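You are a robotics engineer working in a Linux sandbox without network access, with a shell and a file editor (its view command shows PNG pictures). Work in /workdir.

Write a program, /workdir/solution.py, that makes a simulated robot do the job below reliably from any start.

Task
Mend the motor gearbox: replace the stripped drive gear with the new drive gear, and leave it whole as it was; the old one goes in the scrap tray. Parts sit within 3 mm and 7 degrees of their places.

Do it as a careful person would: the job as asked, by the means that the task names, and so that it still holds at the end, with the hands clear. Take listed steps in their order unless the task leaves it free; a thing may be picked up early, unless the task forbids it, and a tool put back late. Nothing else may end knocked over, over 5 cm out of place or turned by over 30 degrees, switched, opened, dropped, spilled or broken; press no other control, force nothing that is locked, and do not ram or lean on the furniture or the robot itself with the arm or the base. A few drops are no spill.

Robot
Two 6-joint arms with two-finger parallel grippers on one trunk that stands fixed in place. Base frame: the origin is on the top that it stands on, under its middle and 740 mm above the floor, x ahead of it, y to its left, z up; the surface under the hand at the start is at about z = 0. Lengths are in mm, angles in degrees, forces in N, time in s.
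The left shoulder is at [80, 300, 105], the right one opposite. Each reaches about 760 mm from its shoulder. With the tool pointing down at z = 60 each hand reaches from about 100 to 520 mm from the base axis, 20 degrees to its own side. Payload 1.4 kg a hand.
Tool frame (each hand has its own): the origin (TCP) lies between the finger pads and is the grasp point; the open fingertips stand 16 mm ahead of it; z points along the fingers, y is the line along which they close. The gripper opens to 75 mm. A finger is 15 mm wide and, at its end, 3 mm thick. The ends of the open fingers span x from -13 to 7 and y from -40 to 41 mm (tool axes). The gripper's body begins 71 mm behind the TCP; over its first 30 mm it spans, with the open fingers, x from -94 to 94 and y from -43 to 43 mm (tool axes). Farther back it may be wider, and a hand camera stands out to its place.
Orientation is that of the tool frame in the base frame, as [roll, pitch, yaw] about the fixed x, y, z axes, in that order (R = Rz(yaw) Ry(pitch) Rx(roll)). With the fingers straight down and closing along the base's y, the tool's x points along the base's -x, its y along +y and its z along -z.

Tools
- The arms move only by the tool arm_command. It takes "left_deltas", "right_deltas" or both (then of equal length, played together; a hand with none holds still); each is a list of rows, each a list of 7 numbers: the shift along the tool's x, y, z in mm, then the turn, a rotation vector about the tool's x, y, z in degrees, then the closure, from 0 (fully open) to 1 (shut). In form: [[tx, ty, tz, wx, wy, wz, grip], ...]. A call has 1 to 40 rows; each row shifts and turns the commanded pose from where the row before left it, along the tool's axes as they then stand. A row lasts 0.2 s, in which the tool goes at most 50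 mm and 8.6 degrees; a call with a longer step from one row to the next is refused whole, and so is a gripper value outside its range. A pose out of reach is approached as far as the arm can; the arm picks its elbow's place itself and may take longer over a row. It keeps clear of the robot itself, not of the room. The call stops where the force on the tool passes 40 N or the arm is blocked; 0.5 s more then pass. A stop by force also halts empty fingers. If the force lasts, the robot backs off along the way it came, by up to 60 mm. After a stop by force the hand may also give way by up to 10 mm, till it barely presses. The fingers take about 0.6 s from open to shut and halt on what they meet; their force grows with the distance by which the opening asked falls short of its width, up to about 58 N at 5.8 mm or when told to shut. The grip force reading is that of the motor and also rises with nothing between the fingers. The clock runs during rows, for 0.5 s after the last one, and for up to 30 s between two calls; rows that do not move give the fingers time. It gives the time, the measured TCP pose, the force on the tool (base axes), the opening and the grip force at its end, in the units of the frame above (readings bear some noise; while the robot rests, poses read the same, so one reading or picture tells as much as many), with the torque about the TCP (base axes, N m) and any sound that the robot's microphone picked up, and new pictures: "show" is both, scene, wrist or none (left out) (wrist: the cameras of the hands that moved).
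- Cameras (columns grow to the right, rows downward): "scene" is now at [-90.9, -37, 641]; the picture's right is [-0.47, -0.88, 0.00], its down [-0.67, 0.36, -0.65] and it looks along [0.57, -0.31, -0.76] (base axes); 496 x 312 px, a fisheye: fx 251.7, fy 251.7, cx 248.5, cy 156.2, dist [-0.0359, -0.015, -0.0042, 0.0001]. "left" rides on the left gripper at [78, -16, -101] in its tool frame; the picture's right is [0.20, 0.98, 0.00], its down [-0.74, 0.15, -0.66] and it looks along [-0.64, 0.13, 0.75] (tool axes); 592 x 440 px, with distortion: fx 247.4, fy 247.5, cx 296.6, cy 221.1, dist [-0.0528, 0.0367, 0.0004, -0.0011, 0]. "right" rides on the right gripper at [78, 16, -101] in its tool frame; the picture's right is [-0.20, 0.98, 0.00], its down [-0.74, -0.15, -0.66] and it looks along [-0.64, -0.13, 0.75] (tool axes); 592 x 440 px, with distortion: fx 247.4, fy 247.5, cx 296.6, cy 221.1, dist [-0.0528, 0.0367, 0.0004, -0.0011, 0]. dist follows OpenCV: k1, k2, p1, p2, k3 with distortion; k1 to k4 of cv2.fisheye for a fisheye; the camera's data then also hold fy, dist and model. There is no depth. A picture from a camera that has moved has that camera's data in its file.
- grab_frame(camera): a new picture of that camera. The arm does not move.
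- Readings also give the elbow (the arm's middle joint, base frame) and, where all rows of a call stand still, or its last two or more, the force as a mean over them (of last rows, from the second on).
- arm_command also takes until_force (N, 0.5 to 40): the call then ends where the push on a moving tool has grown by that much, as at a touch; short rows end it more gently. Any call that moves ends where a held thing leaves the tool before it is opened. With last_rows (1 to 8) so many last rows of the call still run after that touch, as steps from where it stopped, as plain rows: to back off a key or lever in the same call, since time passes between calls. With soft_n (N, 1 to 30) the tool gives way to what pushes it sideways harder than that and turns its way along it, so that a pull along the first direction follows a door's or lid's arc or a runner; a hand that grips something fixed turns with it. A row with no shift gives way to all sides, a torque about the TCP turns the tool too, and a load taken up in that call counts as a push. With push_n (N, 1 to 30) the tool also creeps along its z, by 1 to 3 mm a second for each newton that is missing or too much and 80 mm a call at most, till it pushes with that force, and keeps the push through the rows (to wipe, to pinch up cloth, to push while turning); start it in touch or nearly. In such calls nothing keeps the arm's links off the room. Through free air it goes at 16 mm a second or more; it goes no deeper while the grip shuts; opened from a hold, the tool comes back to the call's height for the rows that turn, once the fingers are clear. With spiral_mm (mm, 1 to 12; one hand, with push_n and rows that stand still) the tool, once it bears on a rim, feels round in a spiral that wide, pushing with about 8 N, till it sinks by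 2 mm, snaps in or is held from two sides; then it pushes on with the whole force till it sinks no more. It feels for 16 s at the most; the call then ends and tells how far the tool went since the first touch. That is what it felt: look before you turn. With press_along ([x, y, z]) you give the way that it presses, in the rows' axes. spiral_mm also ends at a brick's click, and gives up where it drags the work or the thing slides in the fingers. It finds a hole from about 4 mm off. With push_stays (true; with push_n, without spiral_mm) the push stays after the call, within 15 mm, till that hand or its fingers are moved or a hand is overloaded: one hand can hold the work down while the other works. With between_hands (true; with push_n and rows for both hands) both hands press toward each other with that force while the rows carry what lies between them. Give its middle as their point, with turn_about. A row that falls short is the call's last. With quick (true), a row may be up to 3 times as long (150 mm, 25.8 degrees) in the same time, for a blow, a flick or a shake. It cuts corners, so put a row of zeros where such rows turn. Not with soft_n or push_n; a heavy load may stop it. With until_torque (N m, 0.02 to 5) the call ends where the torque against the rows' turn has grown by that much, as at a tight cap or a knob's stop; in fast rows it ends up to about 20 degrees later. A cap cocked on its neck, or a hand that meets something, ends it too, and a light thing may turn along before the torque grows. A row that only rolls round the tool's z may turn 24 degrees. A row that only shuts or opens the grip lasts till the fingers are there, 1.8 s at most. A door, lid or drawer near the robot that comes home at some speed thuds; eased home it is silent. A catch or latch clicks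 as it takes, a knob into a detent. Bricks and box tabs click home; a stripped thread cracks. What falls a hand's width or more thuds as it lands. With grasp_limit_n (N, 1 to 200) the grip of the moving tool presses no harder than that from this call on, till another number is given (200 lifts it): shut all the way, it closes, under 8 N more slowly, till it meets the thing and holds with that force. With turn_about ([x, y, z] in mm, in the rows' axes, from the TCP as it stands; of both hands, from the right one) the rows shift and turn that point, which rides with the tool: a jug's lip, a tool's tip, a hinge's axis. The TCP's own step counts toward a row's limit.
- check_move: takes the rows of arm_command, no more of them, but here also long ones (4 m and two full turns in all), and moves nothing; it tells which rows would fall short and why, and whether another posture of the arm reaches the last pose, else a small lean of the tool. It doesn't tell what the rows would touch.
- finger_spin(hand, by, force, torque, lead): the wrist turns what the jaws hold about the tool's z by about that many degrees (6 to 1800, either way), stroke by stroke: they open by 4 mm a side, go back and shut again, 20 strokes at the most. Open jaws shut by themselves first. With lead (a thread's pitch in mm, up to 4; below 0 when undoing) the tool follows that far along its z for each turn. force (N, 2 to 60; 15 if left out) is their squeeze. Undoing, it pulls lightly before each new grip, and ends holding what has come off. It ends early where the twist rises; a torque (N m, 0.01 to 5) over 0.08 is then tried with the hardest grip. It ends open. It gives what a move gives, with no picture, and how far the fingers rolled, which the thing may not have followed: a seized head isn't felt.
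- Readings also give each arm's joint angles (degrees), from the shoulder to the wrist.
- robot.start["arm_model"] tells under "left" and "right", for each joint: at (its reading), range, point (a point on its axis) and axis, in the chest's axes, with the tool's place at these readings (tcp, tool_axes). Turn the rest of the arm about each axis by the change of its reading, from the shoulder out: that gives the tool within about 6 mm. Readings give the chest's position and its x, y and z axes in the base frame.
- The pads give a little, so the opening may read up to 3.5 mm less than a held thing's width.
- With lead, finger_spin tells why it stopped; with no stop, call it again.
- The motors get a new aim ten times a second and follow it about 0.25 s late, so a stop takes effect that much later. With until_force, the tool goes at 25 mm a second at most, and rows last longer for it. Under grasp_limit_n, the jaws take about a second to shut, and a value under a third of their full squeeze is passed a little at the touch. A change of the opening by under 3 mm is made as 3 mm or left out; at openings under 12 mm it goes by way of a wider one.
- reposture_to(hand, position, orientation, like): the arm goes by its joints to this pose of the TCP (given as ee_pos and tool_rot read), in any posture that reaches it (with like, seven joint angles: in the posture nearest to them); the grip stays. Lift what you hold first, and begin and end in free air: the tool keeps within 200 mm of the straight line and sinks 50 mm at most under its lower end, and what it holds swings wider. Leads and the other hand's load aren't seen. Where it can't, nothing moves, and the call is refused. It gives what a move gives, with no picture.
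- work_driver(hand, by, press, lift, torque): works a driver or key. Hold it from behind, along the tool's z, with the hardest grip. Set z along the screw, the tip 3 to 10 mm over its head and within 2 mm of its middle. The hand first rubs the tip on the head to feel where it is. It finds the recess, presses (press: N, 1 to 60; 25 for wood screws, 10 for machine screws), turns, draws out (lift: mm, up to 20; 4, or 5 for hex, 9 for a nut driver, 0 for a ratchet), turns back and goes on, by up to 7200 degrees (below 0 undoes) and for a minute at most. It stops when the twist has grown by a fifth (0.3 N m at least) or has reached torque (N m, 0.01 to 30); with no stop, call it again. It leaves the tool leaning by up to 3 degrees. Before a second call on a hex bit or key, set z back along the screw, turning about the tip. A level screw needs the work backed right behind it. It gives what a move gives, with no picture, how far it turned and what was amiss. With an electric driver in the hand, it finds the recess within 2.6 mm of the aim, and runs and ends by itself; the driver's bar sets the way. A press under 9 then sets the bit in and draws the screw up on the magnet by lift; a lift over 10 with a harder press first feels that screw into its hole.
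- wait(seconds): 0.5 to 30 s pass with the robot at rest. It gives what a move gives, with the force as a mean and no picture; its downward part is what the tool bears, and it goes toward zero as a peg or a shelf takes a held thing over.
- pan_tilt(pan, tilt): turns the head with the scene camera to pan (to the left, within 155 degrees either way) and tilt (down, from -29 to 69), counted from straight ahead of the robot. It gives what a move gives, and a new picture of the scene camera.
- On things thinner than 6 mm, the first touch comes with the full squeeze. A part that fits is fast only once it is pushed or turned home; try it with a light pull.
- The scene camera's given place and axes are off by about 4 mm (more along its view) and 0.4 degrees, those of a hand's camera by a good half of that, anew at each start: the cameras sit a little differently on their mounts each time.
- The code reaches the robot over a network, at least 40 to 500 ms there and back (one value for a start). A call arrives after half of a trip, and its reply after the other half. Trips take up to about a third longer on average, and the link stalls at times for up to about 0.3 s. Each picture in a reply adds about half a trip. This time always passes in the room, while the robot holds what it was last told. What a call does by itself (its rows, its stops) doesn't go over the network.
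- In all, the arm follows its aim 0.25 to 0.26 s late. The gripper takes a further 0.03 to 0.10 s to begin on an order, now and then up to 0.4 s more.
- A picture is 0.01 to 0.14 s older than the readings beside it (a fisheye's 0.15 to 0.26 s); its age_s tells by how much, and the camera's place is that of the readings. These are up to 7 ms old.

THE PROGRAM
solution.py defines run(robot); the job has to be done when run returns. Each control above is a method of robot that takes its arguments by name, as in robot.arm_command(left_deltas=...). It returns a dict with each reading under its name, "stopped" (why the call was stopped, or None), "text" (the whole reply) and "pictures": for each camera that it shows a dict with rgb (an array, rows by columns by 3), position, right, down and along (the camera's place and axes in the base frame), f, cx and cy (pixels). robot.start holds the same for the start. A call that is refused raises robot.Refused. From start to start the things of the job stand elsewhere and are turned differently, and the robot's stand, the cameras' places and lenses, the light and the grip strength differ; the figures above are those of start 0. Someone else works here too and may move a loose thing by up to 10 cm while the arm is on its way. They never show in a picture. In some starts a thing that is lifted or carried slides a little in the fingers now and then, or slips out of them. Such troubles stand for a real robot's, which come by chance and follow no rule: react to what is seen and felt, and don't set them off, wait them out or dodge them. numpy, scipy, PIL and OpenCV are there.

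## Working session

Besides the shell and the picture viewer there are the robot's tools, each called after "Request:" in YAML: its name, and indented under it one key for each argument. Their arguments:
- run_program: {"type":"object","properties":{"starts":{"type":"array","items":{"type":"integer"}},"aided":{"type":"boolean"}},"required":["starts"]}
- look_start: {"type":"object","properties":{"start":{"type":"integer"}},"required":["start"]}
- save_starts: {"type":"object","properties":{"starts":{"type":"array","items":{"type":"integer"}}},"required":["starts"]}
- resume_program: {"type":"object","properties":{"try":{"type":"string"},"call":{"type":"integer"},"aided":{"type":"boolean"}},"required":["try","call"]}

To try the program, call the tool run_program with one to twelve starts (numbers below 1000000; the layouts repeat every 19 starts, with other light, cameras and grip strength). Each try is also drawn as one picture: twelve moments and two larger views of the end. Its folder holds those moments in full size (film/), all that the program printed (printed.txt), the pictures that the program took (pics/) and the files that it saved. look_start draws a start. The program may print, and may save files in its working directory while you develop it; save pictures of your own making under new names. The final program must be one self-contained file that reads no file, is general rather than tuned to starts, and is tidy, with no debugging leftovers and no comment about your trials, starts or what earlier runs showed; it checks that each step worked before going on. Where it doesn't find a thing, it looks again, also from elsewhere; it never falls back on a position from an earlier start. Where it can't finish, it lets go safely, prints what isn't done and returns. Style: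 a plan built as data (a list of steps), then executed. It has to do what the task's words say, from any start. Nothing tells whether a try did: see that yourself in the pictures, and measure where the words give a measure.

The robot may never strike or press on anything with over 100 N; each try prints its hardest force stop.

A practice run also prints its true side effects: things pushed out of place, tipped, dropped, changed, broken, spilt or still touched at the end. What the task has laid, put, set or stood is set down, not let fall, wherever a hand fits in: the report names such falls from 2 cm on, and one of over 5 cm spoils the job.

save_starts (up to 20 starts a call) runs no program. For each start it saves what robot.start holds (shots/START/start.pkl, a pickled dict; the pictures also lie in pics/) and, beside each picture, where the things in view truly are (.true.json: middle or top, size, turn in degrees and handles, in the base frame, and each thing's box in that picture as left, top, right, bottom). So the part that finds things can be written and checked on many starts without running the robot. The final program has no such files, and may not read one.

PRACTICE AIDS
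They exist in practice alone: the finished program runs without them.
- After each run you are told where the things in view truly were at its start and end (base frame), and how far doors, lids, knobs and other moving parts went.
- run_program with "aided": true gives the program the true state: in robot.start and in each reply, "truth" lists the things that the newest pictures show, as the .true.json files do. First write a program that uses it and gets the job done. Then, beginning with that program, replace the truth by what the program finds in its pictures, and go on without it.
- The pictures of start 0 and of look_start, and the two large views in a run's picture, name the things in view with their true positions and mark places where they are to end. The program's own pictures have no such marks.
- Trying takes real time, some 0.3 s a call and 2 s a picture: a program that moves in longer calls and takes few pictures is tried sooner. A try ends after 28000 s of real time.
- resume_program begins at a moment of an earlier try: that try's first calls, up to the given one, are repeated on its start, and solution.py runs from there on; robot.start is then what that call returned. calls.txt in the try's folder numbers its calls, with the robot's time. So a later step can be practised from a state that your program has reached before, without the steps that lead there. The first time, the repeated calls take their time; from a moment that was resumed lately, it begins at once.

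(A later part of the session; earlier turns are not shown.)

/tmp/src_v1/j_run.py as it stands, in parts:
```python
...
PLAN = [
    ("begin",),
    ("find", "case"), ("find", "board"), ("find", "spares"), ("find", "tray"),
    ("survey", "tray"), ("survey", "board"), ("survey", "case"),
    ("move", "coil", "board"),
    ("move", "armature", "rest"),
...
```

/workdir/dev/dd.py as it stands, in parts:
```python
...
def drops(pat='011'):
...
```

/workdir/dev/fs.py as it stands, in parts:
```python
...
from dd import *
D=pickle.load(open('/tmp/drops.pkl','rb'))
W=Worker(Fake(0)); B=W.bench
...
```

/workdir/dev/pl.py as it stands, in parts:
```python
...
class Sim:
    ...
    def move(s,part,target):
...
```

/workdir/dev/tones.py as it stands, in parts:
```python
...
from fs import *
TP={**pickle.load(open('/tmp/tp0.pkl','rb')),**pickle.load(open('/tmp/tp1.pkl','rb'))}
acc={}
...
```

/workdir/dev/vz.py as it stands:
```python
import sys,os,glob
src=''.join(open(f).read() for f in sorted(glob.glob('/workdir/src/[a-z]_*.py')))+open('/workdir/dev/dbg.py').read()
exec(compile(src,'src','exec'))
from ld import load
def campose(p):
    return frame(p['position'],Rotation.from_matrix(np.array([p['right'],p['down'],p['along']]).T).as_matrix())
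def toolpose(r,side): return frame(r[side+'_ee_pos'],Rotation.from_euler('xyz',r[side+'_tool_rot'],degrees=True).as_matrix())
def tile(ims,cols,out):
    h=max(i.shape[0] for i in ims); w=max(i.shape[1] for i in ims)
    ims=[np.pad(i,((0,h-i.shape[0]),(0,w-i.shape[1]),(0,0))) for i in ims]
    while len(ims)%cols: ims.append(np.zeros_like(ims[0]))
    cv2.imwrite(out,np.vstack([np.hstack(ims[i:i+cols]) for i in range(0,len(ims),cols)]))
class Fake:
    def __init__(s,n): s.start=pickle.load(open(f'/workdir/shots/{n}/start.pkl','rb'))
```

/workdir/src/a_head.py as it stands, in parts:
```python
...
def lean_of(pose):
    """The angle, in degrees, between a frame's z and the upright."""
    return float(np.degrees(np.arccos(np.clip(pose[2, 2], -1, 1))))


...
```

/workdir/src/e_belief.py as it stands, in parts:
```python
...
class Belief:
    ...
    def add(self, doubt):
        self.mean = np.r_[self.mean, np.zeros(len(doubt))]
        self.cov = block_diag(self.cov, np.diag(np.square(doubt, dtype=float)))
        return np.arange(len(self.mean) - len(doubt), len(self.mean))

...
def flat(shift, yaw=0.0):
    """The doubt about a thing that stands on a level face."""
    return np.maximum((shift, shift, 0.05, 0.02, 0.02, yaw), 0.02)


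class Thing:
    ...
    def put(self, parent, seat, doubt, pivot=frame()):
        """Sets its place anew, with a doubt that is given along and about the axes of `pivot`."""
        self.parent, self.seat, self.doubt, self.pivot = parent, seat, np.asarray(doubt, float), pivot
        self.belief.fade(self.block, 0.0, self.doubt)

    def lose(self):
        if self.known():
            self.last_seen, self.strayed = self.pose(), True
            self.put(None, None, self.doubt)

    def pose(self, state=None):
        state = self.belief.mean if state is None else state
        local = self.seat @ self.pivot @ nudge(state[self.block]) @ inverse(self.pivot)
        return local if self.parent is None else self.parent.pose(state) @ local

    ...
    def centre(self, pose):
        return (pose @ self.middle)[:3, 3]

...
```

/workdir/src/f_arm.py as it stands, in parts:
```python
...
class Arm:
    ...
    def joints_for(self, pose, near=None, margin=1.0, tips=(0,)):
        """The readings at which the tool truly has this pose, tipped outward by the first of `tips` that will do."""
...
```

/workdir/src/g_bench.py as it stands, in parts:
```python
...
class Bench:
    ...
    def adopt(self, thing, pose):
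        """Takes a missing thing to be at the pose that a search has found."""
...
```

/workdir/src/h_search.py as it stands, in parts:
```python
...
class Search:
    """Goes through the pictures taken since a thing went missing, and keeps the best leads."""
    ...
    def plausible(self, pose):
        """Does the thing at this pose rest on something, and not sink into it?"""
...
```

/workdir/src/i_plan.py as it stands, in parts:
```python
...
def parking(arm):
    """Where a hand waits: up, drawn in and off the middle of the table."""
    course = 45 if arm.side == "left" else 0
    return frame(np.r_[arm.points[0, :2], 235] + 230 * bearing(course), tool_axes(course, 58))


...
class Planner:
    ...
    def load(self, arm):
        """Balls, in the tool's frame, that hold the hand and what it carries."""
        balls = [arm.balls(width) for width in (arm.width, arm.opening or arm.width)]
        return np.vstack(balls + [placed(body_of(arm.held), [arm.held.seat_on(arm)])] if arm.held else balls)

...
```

```bash
cd /workdir/dev; export OMP_NUM_THREADS=1; cat > pr.py <<'EOF'
# offline: plan the recovery from the recorded drops
from pl import *
D=pickle.load(open('/tmp/drops.pkl','rb')); TP={**pickle.load(open('/tmp/tp0.pkl','rb')),**pickle.load(open('/tmp/tp1.pkl','rb'))}
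for n in map(int,sys.argv[1:]):
    S=Sim(n); T=S.T; B=S.B
    for skill,*names in PLAN:
        if skill!='move': continue
        part,target=T[names[0]],T[names[1]]; old=(part.parent,part.seat); js=[a.joints for a in B.arms]; pk=set(S.W.parked)
        for i,d in enumerate(D):
            if d['start']!=n or d['name']!=part.name or i not in TP: continue
            part.lose(); Se=Search(B,part)
            if not Se.plausible(TP[i]): continue
            for a in B.arms: a.joints=a.joints_for(parking(a)); S.W.parked.add(a)
            B.adopt(part,TP[i]); S.out=['']; t0=time.time(); pp=part.pose()
            try: S.move(part,target)
            except Mishap as m: S.out.append('FAIL '+str(m))
            print(n,i,part.name,'->',target.name,part.centre(pp).round(),'%.0f'%lean_of(pp),'%.0fs'%(time.time()-t0),' | '.join(S.out),flush=True)
        for a,j in zip(B.arms,js): a.held=None; a.offers=False; a.joints=j; a.width=a.opening=40
        S.W.parked=pk; part.put(*old,flat(1)); part.strayed=False
        S.move(part,target)
EOF
(timeout 570 python pr.py 0 2 4 6 8 13 > /tmp/f0.txt 2>&1 &) ; timeout 570 python pr.py 1 3 5 7 9 15 > /tmp/f1.txt 2>&1; sleep 3; cat /tmp/f0.txt /tmp/f1.txt
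```

```text
0 1 armature -> rest [403. 340.  17.] 90 12s  | armat L346/53/p60 HAND [ 43. -24. 117.  21.  69. -25.] [ 34. -18. 114.  20.  60.  43.] ang115 p60>R320/0/p52 z275 VIA table DUMP7 | armat L319/0/p60>L258/0/p60 z230
0 2 cover -> board [449. 386.  28.] 90 19s  | cover L395/33/p75>L320/0/p52 z189 VIA table DUMP90 | cover R323/52/p75>R320/0/p52 z97 VIA table DUMP90 | cover L323/-52/p75>L320/0/p52 z96 VIA table DUMP90 | cover R323/52/p75>R320/0/p52 z97 VIA table DUMP90 | cover L323/-52/p75>L320/0/p52 z96 VIA table DUMP90 | FAIL loop cover
0 3 bearing -> board [446.  90.   4.] 0 5s  | beari L437/50/p72>L323/-30/p72 z131
0 5 spacer -> board [338. 261.   4.] 0 6s  | space L280/70/p80>L198/30/p80 z198
0 6 old gear -> tray [290. -60.  12.] 19 2s  | old g R328/-2/p64>R224/0/p80 z111
0 5 spacer -> case [338. 261.   4.] 0 5s  | space L280/70/p80>L350/-59/p80 z157
0 3 bearing -> case [446.  90.   4.] 0 4s  | beari L437/50/p72>L348/-7/p72 z160
0 2 cover -> case [449. 386.  28.] 90 13s  | cover L395/33/p75>L320/0/p52 z189 VIA table DUMP90 | cover R323/52/p75>R320/0/p52 z97 VIA table DUMP90 | cover L323/-52/p75>L320/0/p52 z96 VIA table DUMP90 | cover R323/52/p75>R320/0/p52 z97 VIA table DUMP90 | cover L323/-52/p75>L320/0/p52 z96 VIA table DUMP90 | FAIL loop cover
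0 1 armature -> case [403. 340.  17.] 90 12s  | armat L346/53/p60 HAND [ 43. -24. 117.  21.  69. -25.] [ 34. -18. 114.  20.  60.  43.] ang115 p60>R320/0/p52 z275 VIA table DUMP7 | armat L319/0/p60 (4s)>L365/0/p60 z230
2 15 coil -> board [306. 446.  35.] 0 1s  | coil L279/-15/p56>L287/0/p56 z92
2 16 armature -> rest [114. 181.  17.] 90 0s  | FAIL no way armature
2 17 cover -> board [327. 295.  37.] 90 15s  | cover L267/89/p60>L405/0/p52 z149 VIA table DUMP90 | cover R262/59/p75>R311/0/p52 z97 VIA table DUMP90 | cover R331/0/p75>R311/0/p52 z97 VIA table DUMP90 | cover R331/0/p75>R311/0/p52 z97 VIA table DUMP90 | cover R331/0/p75>R311/0/p52 z97 VIA table DUMP90 | FAIL loop cover
2 18 bearing -> board [309. 150.   4.] 0 3s  | beari L289/0/p80>L286/0/p80 z58
2 19 ratchet -> board [377. -57.  13.] 0 5s  | ratch L476/-50/p80>L206/30/p80 z214
2 22 new gear -> case [372. 117.   5.] 0 3s  | new g L360/0/p80>L275/35/p80 z156
2 19 ratchet -> case [377. -57.  13.] 0 7s  | ratch R399/90/p80 (3s)>R404/-93/p80 z149
2 18 bearing -> case [309. 150.   4.] 0 4s  | beari L289/0/p80>L275/-31/p80 z154
2 17 cover -> case [327. 295.  37.] 90 16s  | cover L267/89/p60>L405/0/p52 z149 VIA table DUMP90 | cover R262/59/p75>R311/0/p52 z97 VIA table DUMP90 | cover R331/0/p75>R311/0/p52 z97 VIA table DUMP90 | cover R331/0/p75>R311/0/p52 z97 VIA table DUMP90 | cover R331/0/p75>R311/0/p52 z97 VIA table DUMP90 | FAIL loop cover
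2 16 armature -> case [114. 181.  17.] 90 0s  | FAIL no way armature
2 15 coil -> case [306. 446.  35.] 0 6s  | coil L279/-15/p56>L295/0/p56 z256
4 32 armature -> rest [470. 232.  17.] 90 8s  | armat L407/-50/p75 HAND [ 25.  -8. 114.  25.  41.  96.] [ 65. -18. 110.  26. 111. -41.] ang104 p60>R434/0/p60 z278 VIA case | armat L288/0/p60>L350/0/p60 z240
4 34 bearing -> board [342. 266.  11.] 39 3s  | beari L284/-53/p59>L353/0/p80 z113
4 35 ratchet -> board [273. 250.   4.] 0 4s  | ratch L218/-69/p88>L353/0/p88 z178
4 36 spacer -> board [380. 208.   4.] 0 5s  | space L331/0/p80>L338/15/p80 z198
4 37 old gear -> tray [377. -83.  24.] 26 2s  | old g R383/-31/p67>R330/0/p80 z81
4 38 new gear -> case [308.  36.  14.] 29 2s  | new g R411/-52/p63>R453/-64/p64 z149
4 36 spacer -> case [380. 208.   4.] 0 4s  | space L331/0/p80>L269/-91/p80 z155
4 35 ratchet -> case [273. 250.   4.] 0 5s  | ratch L218/89/p88>L270/5/p88 z156
4 34 bearing -> case [342. 266.  11.] 39 3s  | beari L284/-53/p59>L268/15/p80 z158
4 32 armature -> case [470. 232.  17.] 90 6s  | armat L407/-50/p75 HAND [ 25.  -8. 114.  25.  41.  96.] [ 65. -18. 110.  26. 111. -41.] ang104 p60>R434/0/p60 z278
6 47 coil -> board [323. 450.  35.] 0 1s  | coil L295/0/p56>L289/0/p56 z92
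6 48 armature -> rest [403. 320.  26.] 90 0s  | FAIL no way armature
6 49 cover -> board [280. 322.  37.] 90 16s  | cover L219/50/p75>L364/0/p52 z185 VIA table DUMP90 | cover R294/57/p75>R290/0/p52 z97 VIA table DUMP90 | cover R309/0/p75>R290/0/p52 z97 VIA table DUMP90 | cover R309/0/p75>R290/0/p52 z97 VIA table DUMP90 | cover R309/0/p75>R290/0/p52 z97 VIA table DUMP90 | FAIL loop cover
6 49 cover -> case [280. 322.  37.] 90 17s  | cover L219/50/p75>L364/0/p52 z185 VIA table DUMP90 | cover R294/57/p75>R290/0/p52 z97 VIA table DUMP90 | cover R309/0/p75>R290/0/p52 z97 VIA table DUMP90 | cover R309/0/p75>R290/0/p52 z97 VIA table DUMP90 | cover R309/0/p75>R290/0/p52 z97 VIA table DUMP90 | FAIL loop cover
6 48 armature -> case [403. 320.  26.] 90 0s  | FAIL no way armature
6 47 coil -> case [323. 450.  35.] 0 5s  | coil L297/-51/p56>L316/31/p56 z256
8 58 coil -> board [389. 324.  35.] 0 2s  | coil L322/0/p56>L281/0/p56 z137
8 59 armature -> rest [372. 305.  26.] 90 9s  | armat L304/-20/p90 HAND [ 32.  -5. 106.  49.  50.  67.] [  75.  -24.  121.   37.  108. -101.] ang90 p52>R499/0/p52 z272 VIA case | armat L292/0/p60>L323/0/p60 z239
8 60 cover -> board [256. 396.  38.] 163 23s  | cover L222/-64/p68>L431/0/p52 z173 VIA table DUMP157 | cover R442/95/p75>R431/0/p52 z106 VIA table DUMP157 | cover L441/84/p75>L431/0/p52 z106 VIA table DUMP157 | cover R441/-84/p75>R431/0/p52 z106 VIA table DUMP157 | cover L441/84/p75>L431/0/p52 z106 VIA table DUMP157 | FAIL loop cover
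8 61 bearing -> board [338. 208.  19.] 0 5s  | beari L293/69/p88>L305/-29/p88 z132
8 63 spacer -> board [212. 153.   4.] 0 5s  | space L210/15/p80>L346/15/p80 z204
8 64 old gear -> tray [371. -11.   5.] 0 1s  | old g R422/0/p80>R252/0/p80 z76
8 65 new gear -> case [291. -97.   5.] 0 4s  | new g L458/50/p80 | <room 1 ends 1 14>>L292/-90/p80 z163
8 63 spacer -> case [212. 153.   4.] 0 2s  | space L210/15/p80>L290/4/p80 z155
8 61 bearing -> case [338. 208.  19.] 0 3s  | beari L293/69/p88>L292/-3/p88 z153
8 60 cover -> case [256. 396.  38.] 163 26s  | cover L222/-64/p68>L431/0/p52 z173 VIA table DUMP157 | cover R442/95/p75 (3s)>R431/0/p52 z106 VIA table DUMP157 | cover L441/84/p75 (3s)>L431/0/p52 z106 VIA table DUMP157 | cover R441/-84/p75>R431/0/p52 z106 VIA table DUMP157 | cover L441/84/p75>L431/0/p52 z106 VIA table DUMP157 | FAIL loop cover
8 59 armature -> case [372. 305.  26.] 90 7s  | armat L304/-20/p90 HAND [ 32.  -5. 106.  49.  50.  67.] [  75.  -24.  121.   37.  108. -101.] ang90 p52>R499/0/p52 z272
8 58 coil -> case [389. 324.  35.] 0 6s  | coil L325/-50/p56>L293/46/p56 z271
1 7 coil -> board [275. 495.  35.] 0 2s  | coil L283/0/p56>L279/0/p56 z92
1 8 armature -> rest [375. 213.  17.] 90 15s  | <room 2 ends 90 2> | armat L316/28/p75 HAND [ 25.  -8. 114.  25.  41.  96.] [ 65. -18. 110.  26. 111. -41.] ang104 p60>R320/0/p52 z276 VIA table DUMP7 | armat L319/0/p60>L314/0/p60 z229
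1 9 cover -> board [606. 501.  28.] 90 1s  | FAIL no way cover
1 11 ratchet -> board [444. 270.   4.] 180 28s  | ratch L385/-49/p88 (19s) HAND [ 31. -24. 135. -21.  44.   7.] [ 25. -13. 139. -36.  38.  95.] ang153 p64>R326/0/p64 z269 VIA table | ratch L330/0/p80>L349/0/p80 z197
1 12 spacer -> board [367. 242.   0.] 2 4s  | space L308/50/p62>L240/-30/p64 z119
1 13 old gear -> tray [405.  16.   5.] 0 2s  | old g R466/50/p80>R296/0/p80 z77
1 14 new gear -> case [362.  21.  17.] 32 2s  | new g L412/-28/p85>L354/-47/p58 z157
1 12 spacer -> case [367. 242.   0.] 2 3s  | space L310/-30/p79>L359/84/p80 z152
1 11 ratchet -> case [444. 270.   4.] 180 25s  | ratch L385/-49/p88 (22s) HAND [ 31. -24. 135. -21.  44.   7.] [ 25. -13. 139. -36.  38.  95.] ang153 p64>R523/0/p64 z270
1 9 cover -> case [606. 501.  28.] 90 1s  | FAIL no way cover
1 8 armature -> case [375. 213.  17.] 90 14s  | <room 2 ends 90 2> | armat L316/28/p75 HAND [ 25.  -8. 114.  25.  41.  96.] [ 65. -18. 110.  26. 111. -41.] ang104 p60>R320/0/p52 z276 VIA table DUMP7 | armat L319/0/p60 (5s)>L374/0/p60 z230
1 7 coil -> case [275. 495.  35.] 0 8s  | coil L290/-91/p56>L375/44/p56 z256
3 24 armature -> rest [319. 250.  17.] 90 9s  | armat L257/45/p90 HAND [ 32.  -5. 106.  49.  50.  67.] [  75.  -24.  121.   37.  108. -101.] ang90 p52>R540/0/p52 z283 VIA case | armat L343/0/p60>L277/0/p60 z240
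3 25 cover -> board [232. 625.  28.] 90 10s  | cover L365/-40/p75>L320/0/p52 z198 VIA table DUMP90 | cover L340/0/p75>L320/0/p52 z97 VIA table DUMP90 | cover L340/0/p75>L320/0/p52 z97 VIA table DUMP90 | cover L340/0/p75>L320/0/p52 z97 VIA table DUMP90 | cover L340/0/p75>L320/0/p52 z97 VIA table DUMP90 | FAIL loop cover
3 26 bearing -> board [337. 282.   4.] 0 5s  | beari L276/-70/p80>L269/-15/p80 z94
3 27 ratchet -> board [350. 332.  13.] 0 5s  | ratch L287/0/p72>L222/30/p72 z193
3 28 spacer -> board [328. 329.  13.] 28 1s  | FAIL no way spacer
3 29 old gear -> tray [ 708. -267.    5.] 0 3s  | FAIL no way old gear
3 30 new gear -> case [376. 129.  72.] 1 3s  | new g L358/91/p59>L323/-49/p58 z159
3 28 spacer -> case [328. 329.  13.] 28 3s  | FAIL no way spacer
3 27 ratchet -> case [350. 332.  13.] 0 3s  | ratch L287/0/p72>L326/-53/p72 z147
3 26 bearing -> case [337. 282.   4.] 0 5s  | beari L276/-70/p80>L328/-108/p80 z154
3 25 cover -> case [232. 625.  28.] 90 11s  | cover L365/-40/p75>L320/0/p52 z198 VIA table DUMP90 | cover L340/0/p75>L320/0/p52 z97 VIA table DUMP90 | cover L340/0/p75>L320/0/p52 z97 VIA table DUMP90 | cover L340/0/p75>L320/0/p52 z97 VIA table DUMP90 | cover L340/0/p75>L320/0/p52 z97 VIA table DUMP90 | FAIL loop cover
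3 24 armature -> case [319. 250.  17.] 90 6s  | armat L257/45/p90 HAND [ 32.  -5. 106.  49.  50.  67.] [  75.  -24.  121.   37.  108. -101.] ang90 p52>R540/0/p52 z283
5 39 coil -> board [295. 494.  35.] 0 1s  | coil L297/0/p56>L287/0/p56 z92
5 40 armature -> rest [563. 325.  17.] 90 13s  | <room 1 ends 90 4> | armat L492/11/p75 HAND [ 25.  -8. 114.  25.  41.  96.] [ 65. -18. 110.  26. 111. -41.] ang104 p60>R478/0/p60 z284 VIA case | armat L335/0/p60>L282/0/p60 z240
5 41 cover -> board [370. 544.  30.] 169 12s  | cover L395/1/p81>L321/0/p52 z193 VIA table DUMP157 | cover R324/52/p75>R321/0/p52 z106 VIA table DUMP157 | cover L324/-52/p75>L321/0/p52 z106 VIA table DUMP157 | cover R324/52/p75>R321/0/p52 z106 VIA table DUMP157 | cover L324/-52/p75>L321/0/p52 z106 VIA table DUMP157 | FAIL loop cover
5 42 bearing -> board [340. 297.  22.] 90 7s  | beari L277/-41/p75>L325/0/p52 z146 VIA table DUMP67 | beari L326/0/p80>L258/-15/p80 z141
5 43 ratchet -> board [330. 268.  13.] 0 5s  | ratch L267/-15/p64>L355/0/p64 z195
5 44 spacer -> board [382. 133.  18.] 0 6s  | space L362/29/p88 | <room 1 ends 1 25>>L212/14/p88 z197
5 45 old gear -> tray [403. -55.  21.] 90 5s  | old g R416/-37/p60 HAND [ 45. -22. 114.  21.  70. -28.] [ 34. -18. 114.  20.  60.  41.] ang116 p64>L326/0/p64 z275 VIA table | old g R330/0/p80>R266/0/p80 z79
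5 46 new gear -> case [344.  29.  15.] 31 2s  | new g L392/-2/p63>L330/-13/p72 z149
5 44 spacer -> case [382. 133.  18.] 0 5s  | space L362/29/p88 (4s) | <room 1 ends 1 14>>L334/0/p88 z151
5 43 ratchet -> case [330. 268.  13.] 0 4s  | ratch L270/0/p80>L333/-76/p80 z149
5 42 bearing -> case [340. 297.  22.] 90 7s  | beari L277/-41/p75>L325/0/p52 z146 VIA table DUMP67 | beari L326/0/p80>L333/40/p80 z154
5 41 cover -> case [370. 544.  30.] 169 14s  | cover L395/1/p81>L321/0/p52 z193 VIA table DUMP157 | cover R324/52/p75>R321/0/p52 z106 VIA table DUMP157 | cover L324/-52/p75>L321/0/p52 z106 VIA table DUMP157 | cover R324/52/p75>R321/0/p52 z106 VIA table DUMP157 | cover L324/-52/p75>L321/0/p52 z106 VIA table DUMP157 | FAIL loop cover
5 40 armature -> case [563. 325.  17.] 90 11s  | <room 1 ends 90 4> | armat L492/11/p75 HAND [ 25.  -8. 114.  25.  41.  96.] [ 65. -18. 110.  26. 111. -41.] ang104 p60>R479/17/p60 z286
5 39 coil -> case [295. 494.  35.] 0 5s  | coil L300/-51/p56>L336/46/p56 z256
7 50 coil -> board [263. 507.  35.] 0 1s  | coil L282/0/p56>L285/0/p56 z92
7 51 armature -> rest [251. 233.  17.] 90 0s  | FAIL no way armature
7 52 cover -> board [307. 383.  33.] 0 1s  | cover L255/-20/p60>L283/0/p60 z162
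7 53 bearing -> board [498. 406.   4.] 0 5s  | beari L448/-70/p58>L248/0/p58 z198
7 54 ratchet -> board [296. 212.  23.] 172 27s  | ratch L254/0/p84 (19s) HAND [ 30. -24. 135. -21.  44.   8.] [ 25. -13. 139. -36.  38.  95.] ang153 p64>R326/0/p64 z269 VIA table | ratch L328/0/p72>L234/30/p72 z111
7 55 spacer -> board [343. 260.   4.] 0 5s  | space L284/-30/p80>L347/15/p80 z199
7 56 old gear -> tray [324. -44.   5.] 0 1s  | old g R365/-50/p72>R290/0/p72 z81
7 57 new gear -> case [333.  46.   5.] 0 3s  | new g L371/0/p80>L225/-99/p80 z165
7 55 spacer -> case [343. 260.   4.] 0 3s  | space L284/-30/p80>L223/-9/p80 z154
7 54 ratchet -> case [296. 212.  23.] 172 26s  | ratch L254/0/p84 (23s) HAND [ 30. -24. 135. -21.  44.   8.] [ 25. -13. 139. -36.  38.  95.] ang153 p64>R492/0/p64 z269
7 53 bearing -> case [498. 406.   4.] 0 4s  | beari L447/0/p72>L225/-101/p72 z174
7 52 cover -> case [307. 383.  33.] 0 1s  | cover L255/-20/p60>L227/-66/p60 z162
7 51 armature -> case [251. 233.  17.] 90 1s  | FAIL no way armature
7 50 coil -> case [263. 507.  35.] 0 7s  | coil L284/51/p52>L230/-44/p52 z271
```

```bash
cd /workdir && ls src dev && wc -l src/* && cat src/a_head.py src/b_shape.py src/c_models.py
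```

```text
dev:
ba.py
ba1.pkl
ba1.py
base.py
bl.py
crop.py
d1.py
dbg.py
dd.py
e1.py
e2.py
e3.py
e4.py
e5.py
e6.py
ed.py
fing.py
fs.py
fv.py
fx.py
geo.py
grid.py
h1.py
k2.py
kin.py
ld.py
main.py
mk.sh
mont.py
pl.py
pr.py
st.py
t.py
tones.py
tp.py
unpack.py
vz.py

src:
a_head.py
b_shape.py
c_models.py
d_view.py
e_belief.py
f_arm.py
g_bench.py
h_search.py
i_plan.py
j_skill.py
k_run.py
  110 src/a_head.py
  114 src/b_shape.py
  114 src/c_models.py
  216 src/d_view.py
  107 src/e_belief.py
  280 src/f_arm.py
  151 src/g_bench.py
  160 src/h_search.py
  281 src/i_plan.py
  325 src/j_skill.py
   36 src/k_run.py
 1894 total
from dataclasses import dataclass
from functools import cache, partial
from itertools import islice, product

import cv2
import numpy as np
from scipy.linalg import block_diag
from scipy.spatial import ConvexHull
from scipy.spatial.distance import cdist
from scipy.spatial.transform import Rotation


# ----------------------------------------------------------------------------- frames

UP = np.array([0.0, 0.0, 1.0])


def turn(vector):
    """The rotation matrix of a rotation vector in degrees."""
    return cv2.Rodrigues(np.radians(np.asarray(vector, float)))[0]


def turn_of(rotation):
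    """The rotation vector, in degrees, of a rotation matrix."""
    return Rotation.from_matrix(rotation).as_rotvec(degrees=True)


def frame(place=(0, 0, 0), rotation=None):
    pose = np.eye(4)
    pose[:3, 3] = place
    if rotation is not None:
        pose[:3, :3] = rotation
    return pose


def upright(x, y, yaw=0.0, z=0.0):
    return frame((x, y, z), turn((0, 0, yaw)))


def inverse(pose):
    return frame(-pose[:3, :3].T @ pose[:3, 3], pose[:3, :3].T)


def carry(pose, points):
    return np.asarray(points, float) @ pose[:3, :3].T + pose[:3, 3]


def nudge(six):
    """The frame of a shift (mm) and a turn (degrees)."""
    return frame(six[:3], turn(six[3:]))


def shifted(pose, by):
    return frame(pose[:3, 3] + by, pose[:3, :3])


def above(pose, height):
    return shifted(pose, UP * height)


def gap_between(pose, other):
    """The shift (mm) and the turn (degrees), in base axes, that take `pose` to `other`."""
    return np.r_[other[:3, 3] - pose[:3, 3], turn_of(other[:3, :3] @ pose[:3, :3].T)]


def span(pose, other):
    """How far apart two poses are, a degree counting as 6 mm."""
    gap = gap_between(pose, other)
    return max(np.linalg.norm(gap[:3]), 6 * np.linalg.norm(gap[3:]), 1e-6)


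def toward(pose, other, share):
    gap = share * gap_between(pose, other)
    return frame(pose[:3, 3] + gap[:3], turn(gap[3:]) @ pose[:3, :3])


def heading(vector):
    return float(np.degrees(np.arctan2(vector[1], vector[0])))


def bearing(angle):
    return np.array([np.cos(np.radians(angle)), np.sin(np.radians(angle)), 0.0])


def wrap(angle, period=360.0):
    return (angle + period / 2) % period - period / 2


def lean_of(pose):
    """The angle, in degrees, between a frame's z and the upright."""
    return float(np.degrees(np.arccos(np.clip(pose[2, 2], -1, 1))))


def dot(vectors, others):
    return np.einsum("...i,...i", vectors, others)


def unit(vectors):
    return vectors / np.maximum(np.linalg.norm(vectors, axis=-1, keepdims=True), 1e-9)


def tool_axes(course, pitch):
    """Fingers that close level and point `pitch` degrees below the heading `course`."""
    return turn((0, 0, course)) @ turn((0, 90 + pitch, 0))


def course_of(tool):
    return heading(tool[:3, 1]) - 90


# ----------------------------------------------------------------------------- shapes

def tone(rgb):
    """Log brightness, warmth and greenness: their steps outlast a change of light."""
    log = np.log(np.asarray(rgb, np.float32) + 20)
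    red, green, blue = log[..., 0], log[..., 1], log[..., 2]
    return np.stack([0.2 * red + 0.3 * green + 0.1 * blue, red - blue,
                     1.5 * (green - 0.5 * (red + blue))], axis=-1)


COLOURS = {  # a face that looks up, a face that looks sideways
    "table": ((134, 134, 138), (134, 134, 138)),
    "iron": ((85, 85, 92), (47, 48, 52)),
    "black": ((62, 62, 64), (35, 35, 37)),
    "blue": ((66, 67, 73), (50, 50, 55)),
    "orange": ((205, 98, 60), (174, 80, 48)),
    "copper": ((175, 85, 38), (140, 60, 20)),
    "zinc": ((163, 164, 161), (110, 107, 102)),
    "steel": ((170, 167, 161), (98, 94, 88)),
    "brass": ((180, 148, 66), (112, 88, 38)),
    "seal": ((77, 110, 172), (77, 110, 172)),
    "rust": ((106, 74, 53), (52, 34, 22)),
    "teeth": ((143, 138, 131), (110, 108, 105)),
    "slate": ((72, 75, 86), (52, 53, 59)),
    "shade": ((76, 75, 72), (68, 67, 64)),
    "bush": ((115, 65, 12), (115, 65, 12)),
    "pine": ((200, 166, 117), (115, 90, 58)),
    "oak": ((190, 142, 94), (125, 81, 42)),
    "red": ((143, 40, 36), (117, 32, 32)),
    "paper": ((215, 213, 208), (205, 203, 198)),
    "hole": ((43, 35, 28), (43, 35, 28)),
}
TONES = {name: tone(faces) for name, faces in COLOURS.items()}


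class Solid:
    """An upright prism whose outline is a rectangle (half sides a, b) grown by r.

    `edges` names those worth looking for: t(op), f(oot), s(ides). A `hollow` one is open at the top.
    """

    def __init__(self, colour, z0, z1, r, x=0.0, y=0.0, a=0.0, b=0.0, edges="tfs", hollow=False):
        self.colour, self.edges, self.hollow = colour, edges, hollow
        self.z0, self.z1, self.r = z0, z1, r
        self.centre, self.half = np.array([x, y], float), np.array([a, b], float)
        angles = np.radians(np.arange(0, 360, 10 if r > 3 else 45))
        normals = np.c_[np.cos(angles), np.sin(angles), 0 * angles]
        reach = normals[:, :2] @ self.centre + np.abs(normals[:, :2]) @ self.half + r - 0.25
        self.planes = np.vstack([[0, 0, 1, -z1], [0, 0, -1, z0], np.c_[normals, -reach]])
        self.middle = np.array([x, y, (z0 + z1) / 2])
        self.bound = np.hypot(np.hypot(a, b) + r, (z1 - z0) / 2) + 1
        self.rim, runs = self.outline()
        self.lines = [(np.c_[self.rim, np.full(len(runs), z)], np.c_[runs, np.zeros(len(runs))])
                      for kind, z in (("t", z1), ("f", z0)) if kind in edges]

    def outline(self):
        """The middles and the runs of short pieces round the outline."""
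        step = np.clip((self.r + self.half.max()) / 10, 1.0, 5.0)
        signs = np.array([(1, 1), (-1, 1), (-1, -1), (1, -1), (1, 1)])
        knots = []
        for k in range(4):
            angles = np.linspace(k, k + 1, 2 + int(self.r * np.pi / 2 / step)) * np.pi / 2
            arc = signs[k] * self.half + self.r * np.c_[np.cos(angles), np.sin(angles)]
            side = (signs[k + 1] - signs[k]) * self.half
            count = int(np.ceil(np.linalg.norm(side) / step))
            knots += [*arc[:-1], *(arc[-1] + side * i / count for i in range(count))]
        runs = np.roll(knots, -1, axis=0) - knots
        return self.centre + knots + runs / 2, runs

    def samples(self, eye):
        """For each edge seen from `eye`, the middles and the runs of its pieces."""
        if "s" not in self.edges:
            return self.lines
        rays, ahead = self.rim - eye[:2], self.centre - eye[:2]
        aside = np.arctan2(rays @ (-ahead[1], ahead[0]), rays @ ahead)
        count = max(2, int((self.z1 - self.z0) / 2))
        runs = np.tile(UP * (self.z1 - self.z0) / count, (count, 1))
        return self.lines + [((*widest, self.z0) + runs.cumsum(axis=0) - runs / 2, runs)
                             for widest in self.rim[[aside.argmin(), aside.argmax()]]]

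    def distance(self, points):
        beyond = np.abs(points[:, :2] - self.centre) - self.half
        aside = np.linalg.norm(np.maximum(beyond, 0), axis=1) + np.minimum(beyond.max(axis=1), 0) - self.r
        over = np.maximum(self.z0 - points[:, 2], points[:, 2] - self.z1)
        aside = np.abs(aside) if self.hollow else aside
        return np.hypot(np.maximum(aside, 0), np.maximum(over, 0)) + np.minimum(np.maximum(aside, over), 0)


def block(colour, z0, z1, length, width, bevel=0.5, **more):
    return Solid(colour, z0, z1, bevel, a=length / 2 - bevel, b=width / 2 - bevel, **more)


def patch(colour, z, r, **more):
    """A round mark or the mouth of a hole: on a top face or, at a height of nought or less, on the foot."""
    if z <= 0:
        return Solid(colour, z - 0.02, z + 0.1, r, **{"edges": "f", **more})
    return Solid(colour, z - 0.1, z + 0.02, r, **{"edges": "t", **more})


def marks(height, *rings):
    """Rings (colour, radius), the widest first, that are alike on both faces of a part."""
    return [patch(colour, z, r) for i, (colour, r) in enumerate(rings) for z in (-0.02 * i, height + 0.02 * i)]


def entry(planes, eye, rays, hollow=False):
    """Where rays from `eye` meet a convex body (inf if never), and by which plane they enter it."""
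    slope = planes[:, :3] @ rays.T + 1e-12
    at = -(planes[:, :3] @ eye + planes[:, 3])[:, None] / slope
    inward = np.where(slope < 0, at, -np.inf)
    first, last = inward.max(axis=0), np.where(slope > 0, at, np.inf).min(axis=0)
    plane = inward.argmax(axis=0)
    return np.where((first < last) & (last > 0), np.where(hollow & (plane == 0), last, first), np.inf), plane


SPINDLE, MOTOR = -13.0, 13.0
SHAPES = {
    "case": [block("iron", 0, 14.8, 131.7, 109.7, 1.5, edges="t"),
             Solid("iron", 14.8, 25, 26.3, x=SPINDLE, edges="f"),
             Solid("orange", 25, 52, 19, x=SPINDLE, edges=""),
             Solid("orange", 52, 61.5, 27.9, a=13.1, edges="ts"),
             Solid("zinc", 61.6, 66, 24.5, a=13, edges="", hollow=True),
             patch("bush", 61.7, 5.3, x=MOTOR),
             Solid("steel", 62, 68, 8, x=SPINDLE, edges=""),
             Solid("steel", 68, 102, 5, x=SPINDLE, edges="s")],
    "cover": [Solid("zinc", 0, 47.5, 28.1, a=13), patch("hole", 47.5, 5.8, x=MOTOR), patch("shade", 0, 25.3, a=13)],
    "coil": [Solid("black", 0, 5.1, 25.8), Solid("copper", 5.1, 8.4, 24, edges=""),
             Solid("black", 8.4, 44, 25.8, edges="tf"), Solid("blue", 10.5, 41.5, 27.3, edges="s"),
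             Solid("copper", 44, 47.5, 24, edges=""), Solid("black", 47.5, 52, 25.8), *marks(52, ("hole", 19.5))],
    "armature": [Solid("steel", 0, 6, 2.4, edges=""), Solid("steel", 6, 27, 3.85, edges="s"),
                 Solid("steel", 27, 54.2, 4.9, edges="s"), Solid("black", 54.2, 61.2, 16.9, edges="fs"),
                 Solid("copper", 65.3, 71.3, 15, edges="f"), Solid("blue", 71.3, 104.5, 17.3),
                 Solid("copper", 104.5, 112, 15, edges=""), Solid("copper", 112, 125.1, 10.9, edges="ts"),
                 Solid("steel", 125.1, 137.5, 3.9, edges="s")],
    "bearing": [Solid("steel", 0, 7.8, 12.6, edges="fs"), *marks(7.8, ("seal", 11), ("steel", 7.4), ("hole", 5.3))],
    "ratchet": [Solid("slate", 0, 7.5, 16.1), patch("teeth", 7.5, 16.1, edges=""), patch("blue", 7.52, 8.75),
                patch("hole", 0, 5.3)],
    "spacer": [Solid("brass", 0, 7.2, 10.1), *marks(7.2, ("hole", 5.2))],
    "old gear": [Solid("rust", 0, 10, 21.4), *marks(10, ("hole", 5.45))],
    "new gear": [Solid("steel", 0, 10, 21.4), *marks(10, ("hole", 5.3))],
    "board": [block("pine", 0, 9, 270.2, 230, edges="t"), block("oak", 9, 24.4, 270.2, 7.7, y=111.2),
              *(Solid("oak", 9, 21, 13, x=x, y=-80, edges="") for x in (-94, -31, 31, 94))],
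    "rest": [block("oak", 9, 64.5, 29.3, 29.3), patch("hole", 64.5, 5.65)],
    "spares": [block("pine", 0, 9, 90, 90, edges="t"), block("oak", 9, 24.4, 90, 7.6, y=41.3),
               Solid("oak", 9, 17, 13, y=-5, edges="")],
    "tray": [block("red", 4, 28, 109.2, 109.2, 12, edges="t", hollow=True)],
    "easel": [block("paper", 0, 2, 420, 4, edges="")],
    "leaflet": [block("paper", -2, 0, 420, 110, y=55, edges="t"), block("paper", -2, 0, 420, 190, y=202, edges="")],
}
FIXTURES = ("case", "board", "spares", "tray")
TABLE = (0, 640), (-480, 700)  # the part of it, along x and y, on which things are looked for
OFF_LIMITS = [Solid("iron", 0, 92, 1, a=49, b=330), Solid("iron", 0, 600, 84, x=-77),  # the robot's trunk and feet
              *(Solid("iron", 0, 150, 60, x=68, y=y) for y in (300, -300)),
              Solid("paper", 0, 900, 1, y=-600, a=900, b=120)]  # and the wall to its right
PARKED_ARM = Solid("iron", 200, 600, 75, x=-130, a=120)  # about the point on the table under its tool


@dataclass(frozen=True)
class Stance:
    """A way in which a part rests on a level face, and how it is gripped then."""
    width: float
    toe: float  # the height of the fingertips over that face
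    pitches: tuple  # of the fingers, the best first
    period: int = 0  # the turn about the upright after which it looks the same; nought if it is round
    tipped: tuple = (0, 0, 0)  # its turn from upright
    foot: tuple = (0, 0, 0)  # the point of it that lies on that face, under the middle of the grip

    def pose(self):
        return frame(rotation=turn(self.tipped)) @ frame(-np.array(self.foot))


RING_PITCHES, FALLEN_PITCHES = (80, 72, 64, 58, 88), (75, 60, 90, 50)


def lying(width, level, period=180):
    """The stance of a round part on its side, gripped at this level of its axis."""
    return Stance(width, width / 2 - 7, FALLEN_PITCHES, period, (0, 90, 0), (width / 2, 0, level))


def ring(width, height):
    return Stance(width, height - 5.5, RING_PITCHES), lying(width, height / 2)


STANCES = {  # the first of each is upright
    "coil": (Stance(54.3, 20, (56, 52)), lying(54.3, 20)),
    "armature": (Stance(34.1, 76, (60, 56, 52)), lying(34.1, 78, 360)),
    "cover": (Stance(55.5, 10, (75, 82, 68, 88, 60), 180),
              Stance(55.5, 27, FALLEN_PITCHES, 180, (180, 0, 0), (0, 0, 47.5)),
              *(Stance(47.5, 34, FALLEN_PITCHES, 180, (90 * side, 0, 0), (0, -28.1 * side, 23.75)) for side in (1, -1))),
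    "bearing": ring(25.5, 8.2),
    "ratchet": (*ring(31.5, 7.5), Stance(31.5, 2, RING_PITCHES, 0, (180, 0, 0), (0, 0, 7.5))),
    "spacer": ring(19.7, 7.2),
    "old gear": ring(42.3, 7.5),
    "new gear": ring(42.3, 7.5),
}
WEIGHTS = {"coil": 4.0, "armature": 2.5, "cover": 1.4, "bearing": 0.2, "ratchet": 0.4, "spacer": 0.15,
           "old gear": 0.9, "new gear": 0.9}
ONE_WAY_UP = ("armature", "cover", "ratchet")


def footing(name, pose):
    """The stance that is nearest to a part's pose, and the frame of that stance's foot."""
    return max(((stance, pose @ inverse(stance.pose())) for stance in STANCES[name]), key=lambda pair: pair[1][2, 2])


@dataclass(frozen=True)
class Socket:
    """The place of a part's foot on another thing, and the heights at which to stop on the way down to it."""
    place: tuple
    stops: tuple  # the first is just over the mouth; the others are just over or just past a narrow spot


ON_SPINDLE = (106.5, 98)
SOCKETS = {
    ("coil", "case"): Socket((MOTOR, 0, 110), (198, 172, 155, 121)),
    ("armature", "case"): Socket((MOTOR, 0, 56), (114, 100, 86, 78, 66)),
    ("cover", "case"): Socket((0, 0, 62), (107, 82, 70)),
    ("bearing", "case"): Socket((SPINDLE, 0, 95), ON_SPINDLE),
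    ("ratchet", "case"): Socket((SPINDLE, 0, 86), ON_SPINDLE),
    ("spacer", "case"): Socket((SPINDLE, 0, 78), ON_SPINDLE),
    ("old gear", "case"): Socket((SPINDLE, 0, 68), ON_SPINDLE),
    ("new gear", "case"): Socket((SPINDLE, 0, 68), ON_SPINDLE),
    ("armature", "rest"): Socket((0, 0, 10.6), (68.5, 54, 41, 33)),
    ("new gear", "spares"): Socket((0, -5, 17), (32,)),
}
FLOORS = {"board": (9, 135, 107), "spares": (9, 45, 37), "tray": (4, 48, 48),  # height, half length, half width
          "case": (14.8, 66, 55)}
```

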